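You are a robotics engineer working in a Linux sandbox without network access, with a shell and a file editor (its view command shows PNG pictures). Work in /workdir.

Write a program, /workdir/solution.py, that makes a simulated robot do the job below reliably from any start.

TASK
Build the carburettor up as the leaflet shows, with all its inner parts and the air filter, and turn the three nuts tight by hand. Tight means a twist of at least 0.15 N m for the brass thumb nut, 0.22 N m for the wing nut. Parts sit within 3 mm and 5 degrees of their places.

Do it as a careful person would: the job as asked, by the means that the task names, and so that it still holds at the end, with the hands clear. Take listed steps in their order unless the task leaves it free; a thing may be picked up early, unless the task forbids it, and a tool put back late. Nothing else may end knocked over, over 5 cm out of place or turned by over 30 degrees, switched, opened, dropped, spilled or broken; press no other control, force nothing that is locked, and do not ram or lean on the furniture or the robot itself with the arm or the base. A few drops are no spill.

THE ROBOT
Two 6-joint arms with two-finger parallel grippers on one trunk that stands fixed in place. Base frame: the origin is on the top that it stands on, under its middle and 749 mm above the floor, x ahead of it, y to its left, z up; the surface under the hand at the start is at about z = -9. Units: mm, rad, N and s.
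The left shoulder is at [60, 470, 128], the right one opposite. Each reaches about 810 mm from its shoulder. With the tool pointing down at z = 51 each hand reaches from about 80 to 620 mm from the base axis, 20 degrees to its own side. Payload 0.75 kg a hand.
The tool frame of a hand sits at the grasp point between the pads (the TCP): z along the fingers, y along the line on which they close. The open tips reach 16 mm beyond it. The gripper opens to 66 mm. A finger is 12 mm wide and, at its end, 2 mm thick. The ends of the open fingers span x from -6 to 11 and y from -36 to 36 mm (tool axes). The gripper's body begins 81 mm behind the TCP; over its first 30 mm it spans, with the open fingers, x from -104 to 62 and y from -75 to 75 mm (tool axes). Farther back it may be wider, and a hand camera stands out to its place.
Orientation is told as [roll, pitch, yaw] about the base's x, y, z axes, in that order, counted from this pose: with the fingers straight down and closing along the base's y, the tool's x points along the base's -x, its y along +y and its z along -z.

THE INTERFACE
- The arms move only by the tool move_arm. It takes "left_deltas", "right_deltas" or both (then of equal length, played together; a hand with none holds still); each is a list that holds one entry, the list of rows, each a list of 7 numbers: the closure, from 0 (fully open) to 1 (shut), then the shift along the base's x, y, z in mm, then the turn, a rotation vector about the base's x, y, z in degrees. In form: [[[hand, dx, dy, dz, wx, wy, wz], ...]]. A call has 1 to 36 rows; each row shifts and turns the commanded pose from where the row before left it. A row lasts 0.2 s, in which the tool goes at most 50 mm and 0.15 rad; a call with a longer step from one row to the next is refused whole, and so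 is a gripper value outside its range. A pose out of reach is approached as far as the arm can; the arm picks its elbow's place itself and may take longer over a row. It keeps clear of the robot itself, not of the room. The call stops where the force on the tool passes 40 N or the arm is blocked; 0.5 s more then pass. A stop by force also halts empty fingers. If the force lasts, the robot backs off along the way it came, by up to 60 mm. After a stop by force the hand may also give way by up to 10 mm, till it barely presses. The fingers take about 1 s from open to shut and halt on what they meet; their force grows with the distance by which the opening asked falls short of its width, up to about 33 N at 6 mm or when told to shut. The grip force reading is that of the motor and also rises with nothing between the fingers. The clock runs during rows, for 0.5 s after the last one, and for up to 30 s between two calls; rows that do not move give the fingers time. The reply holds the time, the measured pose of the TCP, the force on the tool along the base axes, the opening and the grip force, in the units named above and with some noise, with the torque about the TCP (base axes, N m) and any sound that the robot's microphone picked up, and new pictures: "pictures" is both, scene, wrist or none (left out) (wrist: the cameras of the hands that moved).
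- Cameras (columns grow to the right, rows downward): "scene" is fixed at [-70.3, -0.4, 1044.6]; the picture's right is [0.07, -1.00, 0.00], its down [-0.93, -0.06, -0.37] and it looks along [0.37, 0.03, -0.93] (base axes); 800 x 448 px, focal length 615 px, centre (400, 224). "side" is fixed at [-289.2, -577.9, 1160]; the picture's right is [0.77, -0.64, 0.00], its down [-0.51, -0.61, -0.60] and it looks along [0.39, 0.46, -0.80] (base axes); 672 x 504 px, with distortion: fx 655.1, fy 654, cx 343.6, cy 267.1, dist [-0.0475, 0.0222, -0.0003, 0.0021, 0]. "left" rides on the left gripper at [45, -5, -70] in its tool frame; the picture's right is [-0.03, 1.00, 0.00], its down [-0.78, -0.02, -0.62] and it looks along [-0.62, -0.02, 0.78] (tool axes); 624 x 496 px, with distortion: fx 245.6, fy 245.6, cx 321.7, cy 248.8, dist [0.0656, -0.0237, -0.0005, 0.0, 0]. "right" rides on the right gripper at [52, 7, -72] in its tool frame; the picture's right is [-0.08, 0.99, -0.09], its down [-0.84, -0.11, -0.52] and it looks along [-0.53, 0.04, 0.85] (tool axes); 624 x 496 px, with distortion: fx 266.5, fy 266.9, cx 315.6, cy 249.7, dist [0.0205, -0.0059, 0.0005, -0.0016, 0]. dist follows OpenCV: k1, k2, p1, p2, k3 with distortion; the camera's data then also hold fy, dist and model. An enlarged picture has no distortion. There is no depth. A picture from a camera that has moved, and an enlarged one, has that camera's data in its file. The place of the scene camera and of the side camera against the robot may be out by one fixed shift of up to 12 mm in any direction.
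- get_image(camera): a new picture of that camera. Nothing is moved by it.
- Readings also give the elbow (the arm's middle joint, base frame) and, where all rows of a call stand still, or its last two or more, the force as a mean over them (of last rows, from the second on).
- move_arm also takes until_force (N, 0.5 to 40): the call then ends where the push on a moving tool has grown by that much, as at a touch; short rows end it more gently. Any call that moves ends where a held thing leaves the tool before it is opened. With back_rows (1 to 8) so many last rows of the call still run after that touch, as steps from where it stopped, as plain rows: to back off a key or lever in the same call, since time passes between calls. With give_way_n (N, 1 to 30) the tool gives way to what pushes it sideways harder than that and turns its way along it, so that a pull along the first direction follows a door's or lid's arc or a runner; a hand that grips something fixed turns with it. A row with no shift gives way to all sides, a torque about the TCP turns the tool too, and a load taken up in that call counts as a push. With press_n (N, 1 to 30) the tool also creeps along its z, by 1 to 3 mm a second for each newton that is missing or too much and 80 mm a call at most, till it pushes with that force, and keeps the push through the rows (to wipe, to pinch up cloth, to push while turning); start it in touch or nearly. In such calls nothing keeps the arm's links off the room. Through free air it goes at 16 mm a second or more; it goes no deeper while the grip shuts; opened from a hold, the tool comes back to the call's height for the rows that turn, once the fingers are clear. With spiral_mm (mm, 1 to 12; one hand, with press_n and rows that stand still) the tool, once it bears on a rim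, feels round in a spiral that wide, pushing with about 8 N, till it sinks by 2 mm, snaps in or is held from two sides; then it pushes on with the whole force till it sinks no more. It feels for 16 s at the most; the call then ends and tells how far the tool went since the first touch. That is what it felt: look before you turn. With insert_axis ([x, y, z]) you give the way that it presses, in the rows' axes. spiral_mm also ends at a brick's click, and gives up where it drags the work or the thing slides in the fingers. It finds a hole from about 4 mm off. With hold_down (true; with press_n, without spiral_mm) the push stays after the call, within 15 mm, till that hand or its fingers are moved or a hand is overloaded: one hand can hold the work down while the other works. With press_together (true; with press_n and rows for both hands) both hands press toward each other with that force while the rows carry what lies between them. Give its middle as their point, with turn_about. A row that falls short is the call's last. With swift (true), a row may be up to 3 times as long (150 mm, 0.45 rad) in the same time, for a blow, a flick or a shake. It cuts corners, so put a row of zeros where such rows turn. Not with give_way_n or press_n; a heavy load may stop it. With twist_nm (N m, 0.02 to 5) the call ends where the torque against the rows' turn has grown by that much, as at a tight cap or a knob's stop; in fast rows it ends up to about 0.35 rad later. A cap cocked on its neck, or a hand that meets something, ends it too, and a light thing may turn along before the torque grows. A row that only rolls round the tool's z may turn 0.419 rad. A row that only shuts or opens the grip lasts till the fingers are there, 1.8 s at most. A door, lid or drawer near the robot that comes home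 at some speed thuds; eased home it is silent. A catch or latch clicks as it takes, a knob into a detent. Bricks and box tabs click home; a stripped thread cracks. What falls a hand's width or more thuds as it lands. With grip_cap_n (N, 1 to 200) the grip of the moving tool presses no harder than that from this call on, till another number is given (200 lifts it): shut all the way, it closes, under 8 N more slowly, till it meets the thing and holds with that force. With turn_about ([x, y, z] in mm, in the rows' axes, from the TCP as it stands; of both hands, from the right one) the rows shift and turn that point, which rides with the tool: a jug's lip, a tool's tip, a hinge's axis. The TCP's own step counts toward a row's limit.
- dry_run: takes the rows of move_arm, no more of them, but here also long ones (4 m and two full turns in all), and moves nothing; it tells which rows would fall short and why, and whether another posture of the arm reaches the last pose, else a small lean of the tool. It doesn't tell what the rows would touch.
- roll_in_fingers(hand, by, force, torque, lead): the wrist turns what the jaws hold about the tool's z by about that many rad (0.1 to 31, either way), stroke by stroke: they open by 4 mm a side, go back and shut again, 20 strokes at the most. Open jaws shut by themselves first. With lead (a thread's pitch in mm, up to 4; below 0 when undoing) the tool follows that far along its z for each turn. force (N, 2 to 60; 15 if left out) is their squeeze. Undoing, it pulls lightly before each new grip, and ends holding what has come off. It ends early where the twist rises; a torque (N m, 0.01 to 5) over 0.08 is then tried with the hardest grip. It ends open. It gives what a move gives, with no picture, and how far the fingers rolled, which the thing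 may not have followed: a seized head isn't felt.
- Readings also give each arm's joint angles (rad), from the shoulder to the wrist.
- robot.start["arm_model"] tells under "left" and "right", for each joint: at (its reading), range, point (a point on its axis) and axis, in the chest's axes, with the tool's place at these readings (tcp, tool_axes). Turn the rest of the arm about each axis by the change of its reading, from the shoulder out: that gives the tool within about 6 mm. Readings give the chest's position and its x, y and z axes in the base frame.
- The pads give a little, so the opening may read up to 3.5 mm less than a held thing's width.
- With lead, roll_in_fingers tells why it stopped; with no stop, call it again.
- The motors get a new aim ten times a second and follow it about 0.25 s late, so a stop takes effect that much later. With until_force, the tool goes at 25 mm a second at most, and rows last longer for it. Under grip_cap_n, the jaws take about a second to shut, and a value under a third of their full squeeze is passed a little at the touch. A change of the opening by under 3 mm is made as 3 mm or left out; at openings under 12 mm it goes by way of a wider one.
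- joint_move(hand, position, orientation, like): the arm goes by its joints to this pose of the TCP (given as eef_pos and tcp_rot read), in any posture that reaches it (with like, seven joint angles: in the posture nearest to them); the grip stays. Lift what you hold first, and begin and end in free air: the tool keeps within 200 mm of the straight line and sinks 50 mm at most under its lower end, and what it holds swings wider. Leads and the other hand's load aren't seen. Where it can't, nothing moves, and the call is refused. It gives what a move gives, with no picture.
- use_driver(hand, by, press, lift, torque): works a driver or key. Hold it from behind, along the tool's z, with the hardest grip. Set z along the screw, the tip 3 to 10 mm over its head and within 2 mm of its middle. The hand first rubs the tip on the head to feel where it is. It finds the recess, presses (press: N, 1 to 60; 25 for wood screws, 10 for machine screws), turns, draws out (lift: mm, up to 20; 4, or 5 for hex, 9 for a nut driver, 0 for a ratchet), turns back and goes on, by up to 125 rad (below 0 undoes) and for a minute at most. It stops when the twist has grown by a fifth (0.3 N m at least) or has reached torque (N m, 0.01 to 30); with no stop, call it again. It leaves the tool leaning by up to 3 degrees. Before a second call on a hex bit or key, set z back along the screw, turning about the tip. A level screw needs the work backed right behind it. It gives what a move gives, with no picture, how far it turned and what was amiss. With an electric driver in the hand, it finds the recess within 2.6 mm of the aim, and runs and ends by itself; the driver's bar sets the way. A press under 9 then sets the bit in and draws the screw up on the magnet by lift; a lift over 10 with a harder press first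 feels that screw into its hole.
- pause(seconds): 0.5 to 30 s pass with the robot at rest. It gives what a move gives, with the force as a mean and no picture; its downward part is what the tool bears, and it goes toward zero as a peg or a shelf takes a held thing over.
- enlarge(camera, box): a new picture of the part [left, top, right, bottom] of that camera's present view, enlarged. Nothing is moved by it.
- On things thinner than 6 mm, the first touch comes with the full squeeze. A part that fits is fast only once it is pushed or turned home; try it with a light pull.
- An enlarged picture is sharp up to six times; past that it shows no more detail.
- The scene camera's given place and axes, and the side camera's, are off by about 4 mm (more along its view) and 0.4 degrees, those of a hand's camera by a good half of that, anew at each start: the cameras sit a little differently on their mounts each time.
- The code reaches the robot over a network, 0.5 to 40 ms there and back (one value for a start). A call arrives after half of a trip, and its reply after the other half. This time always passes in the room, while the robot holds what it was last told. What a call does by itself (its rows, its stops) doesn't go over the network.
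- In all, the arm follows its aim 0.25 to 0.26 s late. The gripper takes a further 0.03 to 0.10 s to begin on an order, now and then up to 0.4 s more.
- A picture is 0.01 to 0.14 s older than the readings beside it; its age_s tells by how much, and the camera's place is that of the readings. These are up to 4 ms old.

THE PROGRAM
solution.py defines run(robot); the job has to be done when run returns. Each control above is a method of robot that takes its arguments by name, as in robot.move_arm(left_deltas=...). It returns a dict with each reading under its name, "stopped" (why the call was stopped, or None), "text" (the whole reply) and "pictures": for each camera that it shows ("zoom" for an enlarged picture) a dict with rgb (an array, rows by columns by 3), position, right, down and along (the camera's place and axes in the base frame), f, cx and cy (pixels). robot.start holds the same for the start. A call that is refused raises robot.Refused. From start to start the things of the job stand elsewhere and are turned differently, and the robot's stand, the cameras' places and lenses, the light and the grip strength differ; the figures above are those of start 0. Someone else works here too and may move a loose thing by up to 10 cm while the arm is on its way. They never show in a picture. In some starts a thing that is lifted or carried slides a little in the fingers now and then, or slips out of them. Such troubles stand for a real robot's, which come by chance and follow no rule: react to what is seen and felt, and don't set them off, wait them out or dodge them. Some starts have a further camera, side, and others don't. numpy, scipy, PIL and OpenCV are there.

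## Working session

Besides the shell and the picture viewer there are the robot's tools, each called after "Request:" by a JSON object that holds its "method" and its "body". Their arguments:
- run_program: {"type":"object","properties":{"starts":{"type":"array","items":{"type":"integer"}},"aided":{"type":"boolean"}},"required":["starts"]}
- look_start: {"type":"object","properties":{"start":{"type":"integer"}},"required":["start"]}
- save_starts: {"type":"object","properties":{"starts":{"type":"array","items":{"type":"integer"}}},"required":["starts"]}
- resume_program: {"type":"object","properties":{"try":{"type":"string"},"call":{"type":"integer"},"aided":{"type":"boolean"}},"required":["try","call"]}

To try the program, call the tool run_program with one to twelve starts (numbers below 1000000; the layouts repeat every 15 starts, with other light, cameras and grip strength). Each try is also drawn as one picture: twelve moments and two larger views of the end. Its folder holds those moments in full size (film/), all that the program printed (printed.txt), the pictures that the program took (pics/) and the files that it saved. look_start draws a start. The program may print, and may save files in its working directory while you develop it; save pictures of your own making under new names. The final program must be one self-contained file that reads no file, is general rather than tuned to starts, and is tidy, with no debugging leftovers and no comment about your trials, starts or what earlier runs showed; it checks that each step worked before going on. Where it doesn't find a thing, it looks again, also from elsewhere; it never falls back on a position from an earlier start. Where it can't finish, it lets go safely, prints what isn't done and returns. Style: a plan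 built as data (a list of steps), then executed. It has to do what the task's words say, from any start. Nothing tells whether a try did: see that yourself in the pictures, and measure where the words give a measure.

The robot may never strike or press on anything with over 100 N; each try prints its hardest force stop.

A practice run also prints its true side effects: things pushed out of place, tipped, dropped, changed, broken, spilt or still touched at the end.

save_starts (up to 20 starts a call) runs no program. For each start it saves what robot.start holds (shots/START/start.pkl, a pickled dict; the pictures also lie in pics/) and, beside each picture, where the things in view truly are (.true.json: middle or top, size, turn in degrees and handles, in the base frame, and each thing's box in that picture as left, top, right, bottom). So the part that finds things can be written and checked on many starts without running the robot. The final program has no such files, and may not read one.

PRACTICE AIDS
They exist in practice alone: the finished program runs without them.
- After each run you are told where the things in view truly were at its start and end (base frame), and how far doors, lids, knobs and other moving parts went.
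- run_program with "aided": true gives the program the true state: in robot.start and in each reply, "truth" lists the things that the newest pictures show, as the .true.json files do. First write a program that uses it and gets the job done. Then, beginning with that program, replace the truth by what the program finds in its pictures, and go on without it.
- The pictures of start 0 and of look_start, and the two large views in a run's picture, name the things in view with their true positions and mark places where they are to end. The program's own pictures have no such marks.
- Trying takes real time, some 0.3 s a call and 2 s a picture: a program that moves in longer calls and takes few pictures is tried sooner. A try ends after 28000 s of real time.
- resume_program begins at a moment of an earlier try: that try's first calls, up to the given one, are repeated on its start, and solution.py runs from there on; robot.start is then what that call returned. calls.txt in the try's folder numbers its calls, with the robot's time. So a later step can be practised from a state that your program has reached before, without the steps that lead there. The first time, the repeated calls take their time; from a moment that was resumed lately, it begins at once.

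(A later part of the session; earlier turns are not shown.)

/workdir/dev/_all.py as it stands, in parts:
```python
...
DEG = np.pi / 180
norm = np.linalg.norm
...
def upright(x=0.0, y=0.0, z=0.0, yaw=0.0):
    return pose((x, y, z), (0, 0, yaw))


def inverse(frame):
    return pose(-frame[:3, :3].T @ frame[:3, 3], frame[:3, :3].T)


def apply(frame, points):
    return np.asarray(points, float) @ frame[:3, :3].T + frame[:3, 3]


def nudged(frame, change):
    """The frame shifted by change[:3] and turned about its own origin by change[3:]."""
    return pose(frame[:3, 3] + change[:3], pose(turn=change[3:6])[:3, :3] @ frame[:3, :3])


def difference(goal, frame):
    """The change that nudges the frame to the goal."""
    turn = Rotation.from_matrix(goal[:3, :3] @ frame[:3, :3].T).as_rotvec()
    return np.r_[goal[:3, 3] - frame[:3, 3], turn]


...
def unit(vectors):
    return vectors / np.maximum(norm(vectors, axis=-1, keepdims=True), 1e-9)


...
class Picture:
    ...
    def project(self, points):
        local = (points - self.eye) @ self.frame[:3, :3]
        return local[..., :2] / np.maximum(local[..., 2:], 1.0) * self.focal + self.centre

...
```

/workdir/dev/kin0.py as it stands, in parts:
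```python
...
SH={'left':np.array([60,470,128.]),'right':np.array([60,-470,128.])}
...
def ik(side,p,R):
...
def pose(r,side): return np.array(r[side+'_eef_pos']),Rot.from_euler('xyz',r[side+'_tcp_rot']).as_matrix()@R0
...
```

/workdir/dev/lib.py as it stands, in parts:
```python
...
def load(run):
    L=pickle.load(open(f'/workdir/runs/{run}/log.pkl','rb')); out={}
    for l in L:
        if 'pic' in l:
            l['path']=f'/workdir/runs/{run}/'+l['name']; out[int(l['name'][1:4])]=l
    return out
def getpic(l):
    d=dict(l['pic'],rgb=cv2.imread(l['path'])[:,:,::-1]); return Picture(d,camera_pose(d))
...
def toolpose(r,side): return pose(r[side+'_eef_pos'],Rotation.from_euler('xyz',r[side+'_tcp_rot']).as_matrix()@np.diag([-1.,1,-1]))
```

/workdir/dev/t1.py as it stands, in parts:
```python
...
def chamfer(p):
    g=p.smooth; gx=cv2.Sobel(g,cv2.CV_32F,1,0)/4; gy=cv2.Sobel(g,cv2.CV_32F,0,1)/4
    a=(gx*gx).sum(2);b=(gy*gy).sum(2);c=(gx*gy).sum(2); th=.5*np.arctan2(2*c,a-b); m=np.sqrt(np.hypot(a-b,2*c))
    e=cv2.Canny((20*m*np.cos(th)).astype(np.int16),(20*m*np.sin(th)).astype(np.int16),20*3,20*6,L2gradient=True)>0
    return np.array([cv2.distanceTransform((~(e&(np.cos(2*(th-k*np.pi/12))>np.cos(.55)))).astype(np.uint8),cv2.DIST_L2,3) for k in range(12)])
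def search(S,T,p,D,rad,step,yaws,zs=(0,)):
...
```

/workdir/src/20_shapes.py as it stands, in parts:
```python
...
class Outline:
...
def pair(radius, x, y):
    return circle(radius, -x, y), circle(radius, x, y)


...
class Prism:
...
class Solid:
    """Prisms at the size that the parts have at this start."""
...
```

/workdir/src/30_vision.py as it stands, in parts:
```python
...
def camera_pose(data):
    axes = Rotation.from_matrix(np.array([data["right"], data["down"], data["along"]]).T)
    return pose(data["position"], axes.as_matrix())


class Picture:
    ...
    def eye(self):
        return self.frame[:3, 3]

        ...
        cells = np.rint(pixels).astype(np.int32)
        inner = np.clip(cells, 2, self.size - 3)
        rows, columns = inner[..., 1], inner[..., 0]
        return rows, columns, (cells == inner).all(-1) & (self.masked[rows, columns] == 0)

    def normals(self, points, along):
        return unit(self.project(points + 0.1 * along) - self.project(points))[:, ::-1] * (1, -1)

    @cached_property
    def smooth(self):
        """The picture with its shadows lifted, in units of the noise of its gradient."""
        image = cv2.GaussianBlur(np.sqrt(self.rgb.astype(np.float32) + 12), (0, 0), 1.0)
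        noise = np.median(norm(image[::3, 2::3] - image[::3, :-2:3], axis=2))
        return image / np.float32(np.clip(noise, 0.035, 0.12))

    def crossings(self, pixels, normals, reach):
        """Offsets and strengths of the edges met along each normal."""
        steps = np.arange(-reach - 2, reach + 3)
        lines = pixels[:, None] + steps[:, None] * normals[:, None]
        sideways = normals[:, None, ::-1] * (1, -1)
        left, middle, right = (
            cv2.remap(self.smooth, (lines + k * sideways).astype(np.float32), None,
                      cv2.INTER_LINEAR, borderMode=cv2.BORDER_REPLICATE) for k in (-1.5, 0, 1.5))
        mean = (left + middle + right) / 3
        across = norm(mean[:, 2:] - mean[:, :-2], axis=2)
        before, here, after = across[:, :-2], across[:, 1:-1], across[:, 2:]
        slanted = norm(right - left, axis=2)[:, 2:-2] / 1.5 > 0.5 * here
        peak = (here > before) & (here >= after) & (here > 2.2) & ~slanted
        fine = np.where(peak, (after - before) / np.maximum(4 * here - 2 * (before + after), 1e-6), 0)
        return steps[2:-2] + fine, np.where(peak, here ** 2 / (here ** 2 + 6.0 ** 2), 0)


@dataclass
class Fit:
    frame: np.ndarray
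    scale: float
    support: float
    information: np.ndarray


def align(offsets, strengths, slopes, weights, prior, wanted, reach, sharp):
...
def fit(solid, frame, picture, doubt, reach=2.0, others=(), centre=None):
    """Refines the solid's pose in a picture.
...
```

View /workdir/v/b.png

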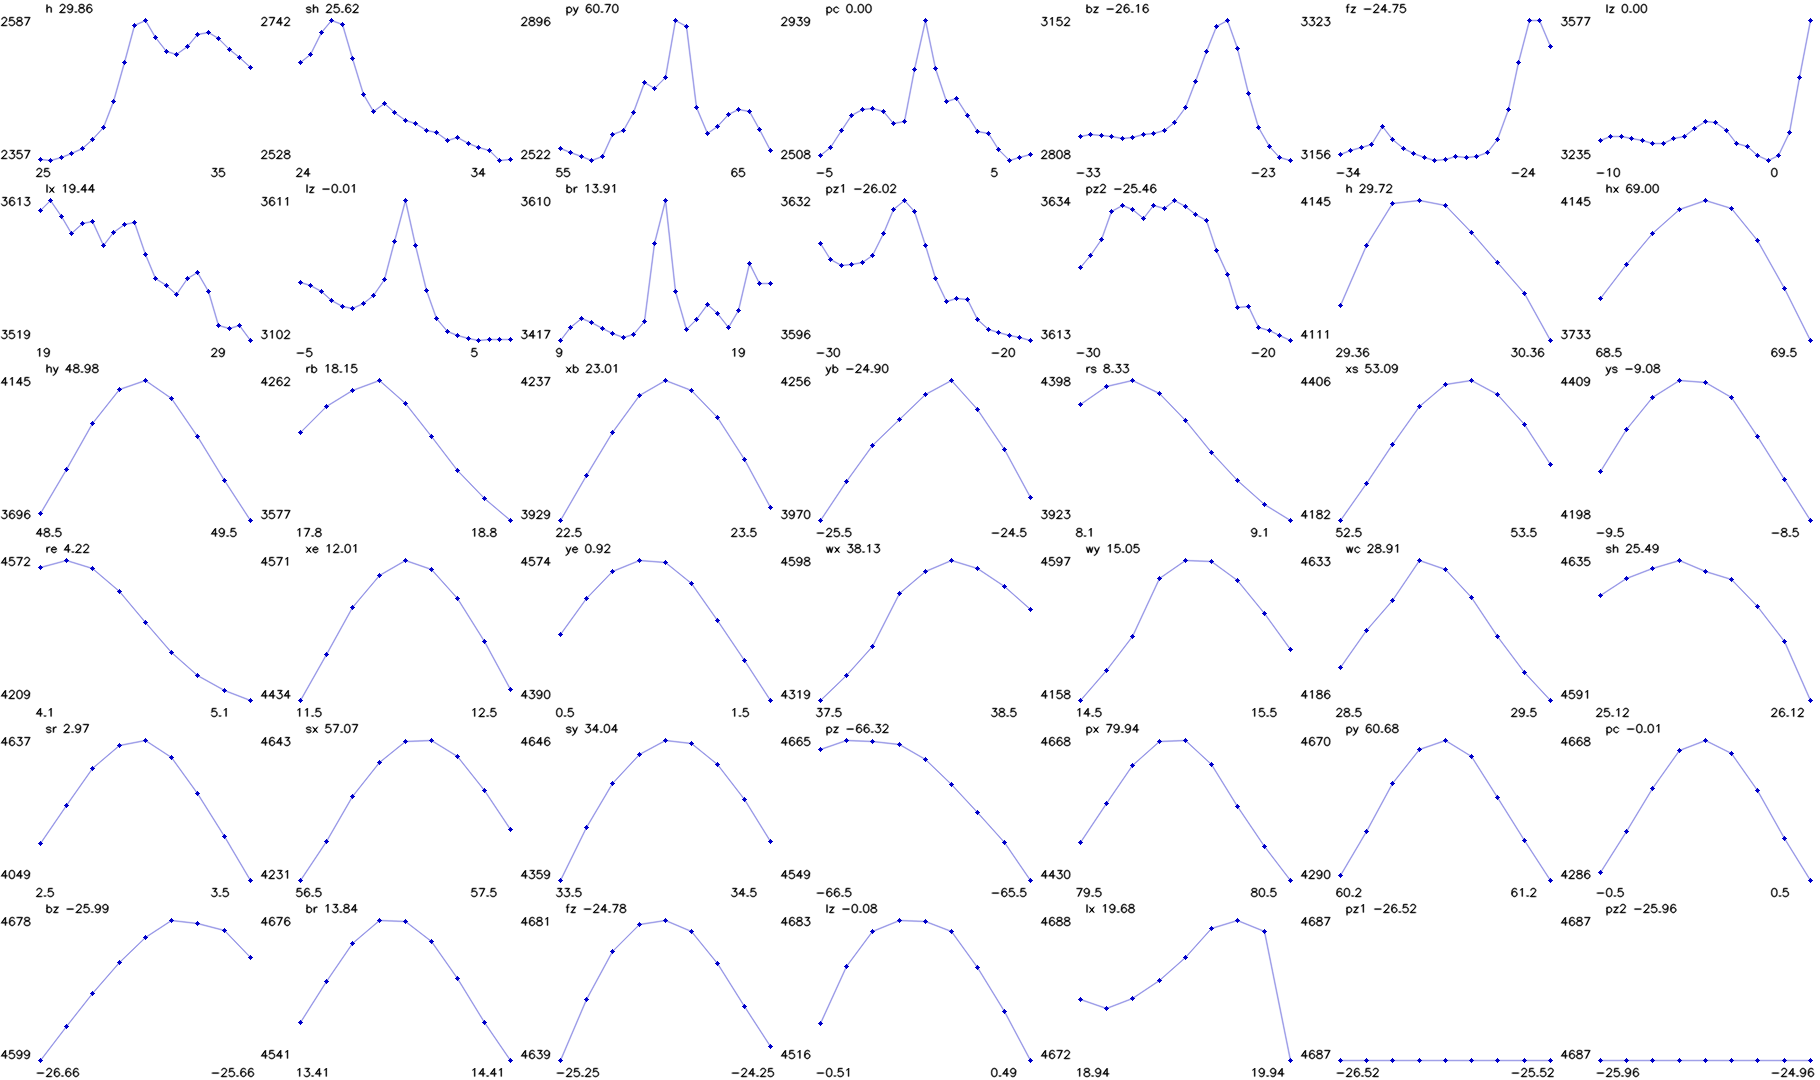

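```bash
cd /workdir; python3 - <<'E'
s=open('src/30_vision.py').read()
a=s.index("    @cached_property\n    def smooth"); b=s.index("@dataclass\nclass Fit")
s=s[:a]+'''    @cached_property
    def smooth(self):
        return cv2.GaussianBlur(self.rgb.astype(np.float32), (0, 0), 1.0)

    @cached_property
    def grain(self):
        first, second = self.smooth[::3, 2::3], self.smooth[::3, :-2:3]
        return np.clip(np.median(norm(first - second, axis=2) / (first.mean(2) + 12) ** 0.5), 0.07, 0.24)

    def noise(self, colours):
        """How large a gradient the grain alone makes among these colours."""
        return self.grain * (colours.mean(-1) + 12) ** 0.5

    def crossings(self, pixels, normals, reach):
        """Offsets and strengths of the edges met along each normal."""
        steps = np.arange(-reach - 2, reach + 3)
        lines = pixels[:, None] + steps[:, None] * normals[:, None]
        sideways = normals[:, None, ::-1] * (1, -1)
        left, middle, right = (
            cv2.remap(self.smooth, (lines + k * sideways).astype(np.float32), None,
                      cv2.INTER_LINEAR, borderMode=cv2.BORDER_REPLICATE) for k in (-1.5, 0, 1.5))
        mean = (left + middle + right) / 3
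        across = norm(mean[:, 2:] - mean[:, :-2], axis=2)
        before, here, after = across[:, :-2], across[:, 1:-1], across[:, 2:]
        clear = here / self.noise(mean[:, 2:-2])
        slanted = norm(right - left, axis=2)[:, 2:-2] > 0.75 * here
        peak = (here > before) & (here >= after) & (clear > 2.2) & ~slanted
        fine = np.where(peak, (after - before) / np.maximum(4 * here - 2 * (before + after), 1e-6), 0)
        return steps[2:-2] + fine, np.where(peak, clear ** 2 / (clear ** 2 + 36), 0)


'''+s[b:]
open('src/30_vision.py','w').write(s)
E
cat > dev/t3.py <<'E'
from t1 import *
BODY=[Prism('grey',-30,0,Outline(69,49,8),(*pair(18.25,23,-25),*pair(8.5,53,-9),*pair(4.4,12,1),Outline(38,15,0,0,29)),blind=True),
 *[Prism('grey',0,25.7,c) for c in pair(3,57,34)],Prism('blue',-70,-66.3,Outline(80,60.8))]
for run,T,sc in(('006_start22',upright(312,88,58,-97*DEG),.934),('006_start23',upright(266,66,59,-90*DEG),.947)):
  S=Solid(BODY,sc); L=load(run); out={}
  for i,l in L.items():
    if l['tag'] not in('cal','body'): continue
    p=getpic(l); D=chamfer(p)
    s,F=search(S,T,p,D,39,3,np.arange(-6,7,3)*DEG,(-24,-12,0,12))
    f=fit(S,F,p,[20]*3+[.1]*3,6); f=fit(S,f.frame,p,[20]*3+[.1]*3,5);f=fit(S,f.frame,p,[20]*3+[.1]*3,2)
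    sd=np.sqrt(np.diag(np.linalg.inv(f.information[:6,:6]+1e-6*np.eye(6))))*[1,1,1,57.3,57.3,57.3]
    if i%10==0 or i<20: print(i,l['cam'],'%.2f %.2f'%(s,f.support),difference(f.frame,T)*[1,1,1,57.3,57.3,57.3],sd)
    out[i]=(inverse(f.frame)@p.frame,f.support,s)
  pickle.dump(out,open(run+'.pkl','wb'))
E
cat > dev/t4.py <<'E'
from lib import *
import kin0 as K
def chain(side,q,ln=np.zeros(4)):
    T=pose(K.SH[side]); out=[]
    for off,ax,a in zip([(0,0,0),(0,0,0),(59.55,0,300+ln[0]),(200+ln[1],0,0),(100,0,0),(70+ln[2],0,0)],[2,1,1,0,1,0],q):
        T=T@pose(off,np.eye(3)[ax]*a); out.append((T,T[:3,ax]))
    return T@pose((129.8,0,0),K.M),out
def torque(side,q):
    _,o=chain(side,q); m=[0,.8,.79,.32,.41,.9]; c=[(0,0,0),(12,0,206),(105,0,0),(51,0,0),(47,0,10),(45,0,15)]
    P=[apply(T,x) for (T,_),x in zip(o,c)]
    return np.array([sum(np.cross(P[k]-o[j][0][:3,3],[0,0,-9.81e-3*m[k]])@o[j][1] for k in range(j,6)) for j in range(6)])
for run,T0 in(('006_start22',upright(312,88,58,-97*DEG)),('006_start23',upright(266,66,59,-90*DEG))):
 L=load(run); C=pickle.load(open(run+'.pkl','rb'))
 for side in('left','right'):
  D=[]
  for i,(c,sup,s) in C.items():
    l=L[i]
    if l['cam']==side and sup>.6 and s>.45:
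        T=toolpose(l['r'],side); q=K.ik(side,T[:3,3],T[:3,:3])
        if q is not None: D.append((q,inverse(T)@camera_pose(l['pic']),c,torque(side,q),i))
  if len(D)<8: continue
  groups=dict(off=[.05]*6,eye=[2.5]*3+[.005]*3,body=[20,20,20,.03],scale=[.03],comp=[1e-6,.01,.02,.05,.05,.05],link=[2]*3,gain=[.02]*6,base=[.02,.02])
  for use in(['off','eye','body','scale'],['off','eye','body','scale','comp'],['off','eye','body','scale','comp','link','base'],list(groups)):
    sd=np.concatenate([np.array(v)*(1 if k in use else 1e-6) for k,v in groups.items()]); idx=np.cumsum([0]+[len(v) for v in groups.values()])
    def res(x,full=False):
        g={k:(x*sd)[idx[i]:idx[i+1]] for i,k in enumerate(groups)}; B=nudged(T0,np.r_[g['body'][:3],g['base'],g['body'][3]]); R=[]
        for q,E,c,tq,_ in D:
            cam=chain(side,q+g['off']+g['comp']*tq+g['gain']*q,g['link'])[0]@nudged(E,g['eye']); cc=c.copy(); cc[:3,3]*=1+g['scale'][0]
            R.append(difference(cam@inverse(cc),B))
        R=np.array(R)*[1,1,1,57.3,57.3,57.3]
        if full: return R,g
        return np.r_[(R/[.5,.5,.5,.15,.15,.1]).ravel(),x]
    r=least_squares(res,np.zeros(len(sd)),loss='soft_l1',f_scale=2); R,g=res(r.x,True)
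    print(run,side,len(D),use[4:],'rms',R.std(0))
    if len(use)==5: print('   ',{k:(g[k]*(57.3 if k in('off','comp') else 100 if k=='scale' else 1)).round(2).tolist() for k in use})
E
cd dev; python3 t3.py; python3 t4.py
```

```text
3 scene 0.89 0.83 [  1.98 -26.92   1.18   0.01   0.43  -0.01] [0.12 0.04 0.6  0.07 0.09 0.05]
17 side 0.80 0.81 [ -3.77 -22.61   4.26  -0.12   0.45  -0.29] [0.32 0.37 0.45 0.07 0.08 0.06]
140 left 0.68 0.74 [ 5.54  0.74  2.89  2.65 -0.87 -1.39] [0.07 0.06 0.19 0.1  0.09 0.06]
150 left 0.72 0.82 [ 8.02 -6.43  7.99  2.11 -1.48 -1.01] [0.07 0.06 0.17 0.07 0.09 0.05]
160 left 0.71 0.85 [ 6.19 -7.32  6.47  2.46 -1.82 -1.32] [0.06 0.04 0.14 0.07 0.09 0.05]
170 left 0.63 0.71 [ 0.97 -4.91  5.1   2.02 -1.   -1.77] [0.06 0.05 0.13 0.13 0.08 0.06]
180 left 0.65 0.70 [ 0.88 -9.86  8.72  1.93 -1.49 -1.61] [0.09 0.05 0.09 0.08 0.08 0.08]
190 left 0.74 0.77 [ 0.24 -2.85  3.14  2.61 -0.9  -1.97] [0.05 0.05 0.12 0.09 0.09 0.06]
200 left 0.63 0.67 [ 5.25 -8.46  5.5   2.31 -2.59 -1.05] [0.16 0.06 0.17 0.11 0.1  0.11]
210 left 0.70 0.73 [-0.42 -5.4   3.64  2.26 -0.68 -2.11] [0.06 0.05 0.11 0.12 0.08 0.07]
230 right 0.39 0.88 [  6.64 -16.59   5.3    1.58   3.61  -4.54] [0.07 0.12 0.18 0.11 0.2  0.12]
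240 right 0.56 0.70 [  3.74 -11.6    9.02   1.62   3.03  -4.01] [0.04 0.15 0.14 0.08 0.08 0.06]
250 right 0.64 0.82 [  4.32 -15.36   6.03   1.44   3.79  -4.14] [0.05 0.13 0.11 0.06 0.07 0.05]
260 right 0.42 0.85 [  2.26 -13.89   6.2    1.31   3.24  -4.22] [0.06 0.1  0.14 0.1  0.15 0.1 ]
3 scene 0.87 0.85 [ 0.62  4.69  2.24 -0.18  0.32  0.81] [0.14 0.09 0.61 0.08 0.09 0.05]
17 side 0.85 0.81 [-2.63  7.16  5.86 -0.09  0.24  0.5 ] [0.24 0.34 0.42 0.07 0.08 0.06]
140 left 0.76 0.74 [  8.03 -13.8   -3.58  -0.51  -1.25  -1.62] [0.07 0.07 0.21 0.08 0.1  0.06]
150 left 0.73 0.77 [ 4.45 -8.01 -4.34 -0.63 -0.35 -0.75] [0.04 0.07 0.17 0.09 0.08 0.05]
160 left 0.29 0.24 [ 13.11 -41.53 -58.86   1.8    2.23  12.43] [0.79 0.16 2.4  0.37 0.85 0.29]
170 left 0.45 0.15 [-31.62 -34.59 -25.01   3.72   5.52  -7.24] [0.41 0.25 0.69 1.16 0.32 0.44]
180 left 0.47 0.13 [-37.85 -37.66  -1.4   -0.5    5.73  -3.12] [0.41 0.18 0.36 0.34 0.31 0.53]
190 left 0.35 0.16 [-19.44 -55.13  -7.82  -8.92   3.29   7.82] [0.22 0.2  0.58 0.86 0.3  0.31]
200 left 0.44 0.16 [-34.56 -39.91  11.27  -2.26   4.21  -0.06] [0.21 0.18 0.35 0.36 0.28 0.29]
210 left 0.32 0.22 [-39.37 -35.58 -15.52   9.86  -5.51  -8.8 ] [0.32 0.61 1.1  1.31 1.27 0.39]
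230 right 0.71 0.70 [-2.19 -7.3   2.41  0.12  1.13  0.81] [0.05 0.05 0.1  0.08 0.09 0.06]
240 right 0.75 0.81 [-2.24 -7.01  3.04  0.27  1.02  0.96] [0.05 0.04 0.1  0.07 0.1  0.05]
250 right 0.64 0.82 [ 0.49 -8.24  2.13  0.12  0.41  1.11] [0.05 0.05 0.12 0.11 0.22 0.06]
260 right 0.76 0.68 [ 0.9  -8.19 -0.49  0.08  0.47  0.24] [0.06 0.12 0.08 0.06 0.07 0.07]
006_start22 left 36 [] rms [0.39 0.22 0.49 0.17 0.23 0.11]
006_start22 left 36 ['comp'] rms [0.4  0.21 0.46 0.17 0.23 0.1 ]
    {'off': [0.57, -0.76, -0.48, -2.12, -1.14, -0.74], 'eye': [-3.17, 0.48, 2.47, -0.0, -0.0, -0.0], 'body': [1.28, -12.0, 5.01, -0.0], 'scale': [0.04], 'comp': [-0.0, 0.02, 0.11, 0.06, -0.0, -0.34]}
006_start22 left 36 ['comp', 'link', 'base'] rms [0.38 0.18 0.42 0.16 0.22 0.1 ]
006_start22 left 36 ['comp', 'link', 'gain', 'base'] rms [0.38 0.22 0.38 0.14 0.22 0.09]
006_start22 right 9 [] rms [0.28 0.54 0.52 0.2  0.3  0.04]
006_start22 right 9 ['comp'] rms [0.23 0.42 0.53 0.17 0.33 0.04]
    {'off': [1.04, -0.38, 0.45, -3.59, -0.25, -2.09], 'eye': [2.15, 1.06, -1.2, 0.0, 0.0, -0.0], 'body': [-0.09, -16.93, 5.8, 0.0], 'scale': [-0.22], 'comp': [-0.0, -0.0, 0.07, -0.1, -0.85, 0.11]}
006_start22 right 9 ['comp', 'link', 'base'] rms [0.25 0.4  0.5  0.16 0.31 0.04]
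006_start22 right 9 ['comp', 'link', 'gain', 'base'] rms [0.23 0.39 0.52 0.16 0.31 0.03]
006_start23 left 9 [] rms [1.04 0.74 1.28 0.5  0.29 0.17]
006_start23 left 9 ['comp'] rms [1.59 0.52 1.29 0.38 0.32 0.12]
    {'off': [-0.31, 0.16, 6.44, -0.96, 0.57, -1.66], 'eye': [1.29, -0.75, -9.61, 0.0, 0.0, -0.0], 'body': [-3.18, -7.19, 9.32, -0.0], 'scale': [-1.44], 'comp': [0.0, -0.06, -1.11, -0.32, 0.29, -3.03]}
006_start23 left 9 ['comp', 'link', 'base'] rms [0.59 0.46 0.47 0.32 0.29 0.09]
006_start23 left 9 ['comp', 'link', 'gain', 'base'] rms [0.55 0.46 0.48 0.3  0.26 0.05]
006_start23 right 17 [] rms [0.27 0.24 0.31 0.13 0.17 0.07]
006_start23 right 17 ['comp'] rms [0.24 0.21 0.24 0.13 0.16 0.06]
    {'off': [0.13, -0.5, 1.0, -1.1, 0.05, 0.73], 'eye': [-1.94, -0.66, -0.38, -0.0, -0.01, 0.0], 'body': [2.51, -7.86, 2.97, 0.01], 'scale': [0.17], 'comp': [0.0, 0.03, -0.13, -0.25, -0.0, -1.01]}
006_start23 right 17 ['comp', 'link', 'base'] rms [0.24 0.2  0.25 0.12 0.16 0.06]
006_start23 right 17 ['comp', 'link', 'gain', 'base'] rms [0.24 0.2  0.25 0.12 0.15 0.06]
```

```bash
cd /workdir/dev; cat > t5.py <<'E'
from lib import *
L=load('006_start22')
P={}
for i in(214,217,216):
    l=L[i]; p=getpic(l); p.frame=nudged(inverse(toolpose(l['r'],'left'))@p.frame,np.r_[-3.17,.48,2.47,0,0,0]); P[i]=(p,l['r']['left_finger_gap']); print(P[i][1],p.eye)
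def pt(obs):
    r=least_squares(lambda X:np.concatenate([P[i][0].project(np.array([X[0],s*(X[1]+P[i][1]/2),X[2]]))-u for i,s,u in obs]),[0,0,10.]); return r.x,r.fun
print(pt([(214,-1,(117,131)),(214,1,(515,160)),(217,-1,(215,138)),(217,1,(416,153))]))
print(pt([(214,-1,(126,184)),(214,1,(498,213)),(217,-1,(219,191)),(217,1,(405,207))]))
def ln(obs):
    def f(X):
        o=[]
        for i,s,*us in obs:
            a,b=[P[i][0].project(np.array([x,s*(y+P[i][1]/2),z])) for x,y,z in((X[0],X[1],16),(X[2],X[3],-20))]
            n=unit(b-a)[::-1]*(1,-1); o+=[(u-a)@n for u in us]
        return o
    r=least_squares(f,[0,0,0,0.]); return r.x,r.fun
print(ln([(217,1,(405,207),(452,497)),(217,-1,(219,191),(90,497)),(214,1,(498,213),(580,497)),(214,-1,(126,184),(0,460))]))
print(ln([(217,1,(417,154),(576,318)),(217,-1,(214,139),(0,268)),(214,1,(516,160),(624,225))]))
print(ln([(217,1,(423,154),(624,240)),(217,-1,(208,138),(0,186)),(214,1,(522,160),(624,193)),(214,-1,(110,131),(0,147))]))
E
python3 t5.py; cd ..; python3 -c "
import cv2,numpy as np
a=cv2.imread('runs/006_start22/p016_side_all.png'); b=cv2.imread('shots/14/pics/000_side.png'); c=cv2.imread('shots/29/pics/000_side.png'); d=cv2.imread('shots/44/pics/000_side.png')
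e=cv2.imread('shots/3/pics/000_side.png');f=cv2.imread('shots/1/pics/000_side.png')
cv2.imwrite('v/a.png',np.vstack([np.hstack([a,b,c]),np.hstack([d,e,f])]))"
```

```text
66.0 [ 44.42   1.1  -70.07]
33.0 [ 44.42   1.1  -70.07]
33.0 [ 44.42   1.1  -70.07]
(array([ 8.78,  0.2 , 15.78]), array([ 1.8 , -0.07,  2.32,  0.4 ,  2.51,  0.25,  1.94,  0.07]))
(array([-0.77, -0.13, 15.11]), array([ 2.01,  1.02,  2.67, -0.19,  2.27,  1.  ,  1.83, -1.17]))
(array([  0.74,  -0.87, -19.62,   6.75]), array([ -1.01, -14.12,  -3.35, -14.52,  -2.58,  -1.74,  -2.16,   0.45]))
(array([ 7.56,  1.61, 17.3 ,  1.51]), array([-1.28, -6.96, -1.96, -8.38,  3.09, -5.18]))
(array([ 8.68,  1.19, 18.89,  8.2 ]), array([-0.7 , -1.78, -0.75, -2.28,  0.55, -0.99, -0.04,  0.14]))
```

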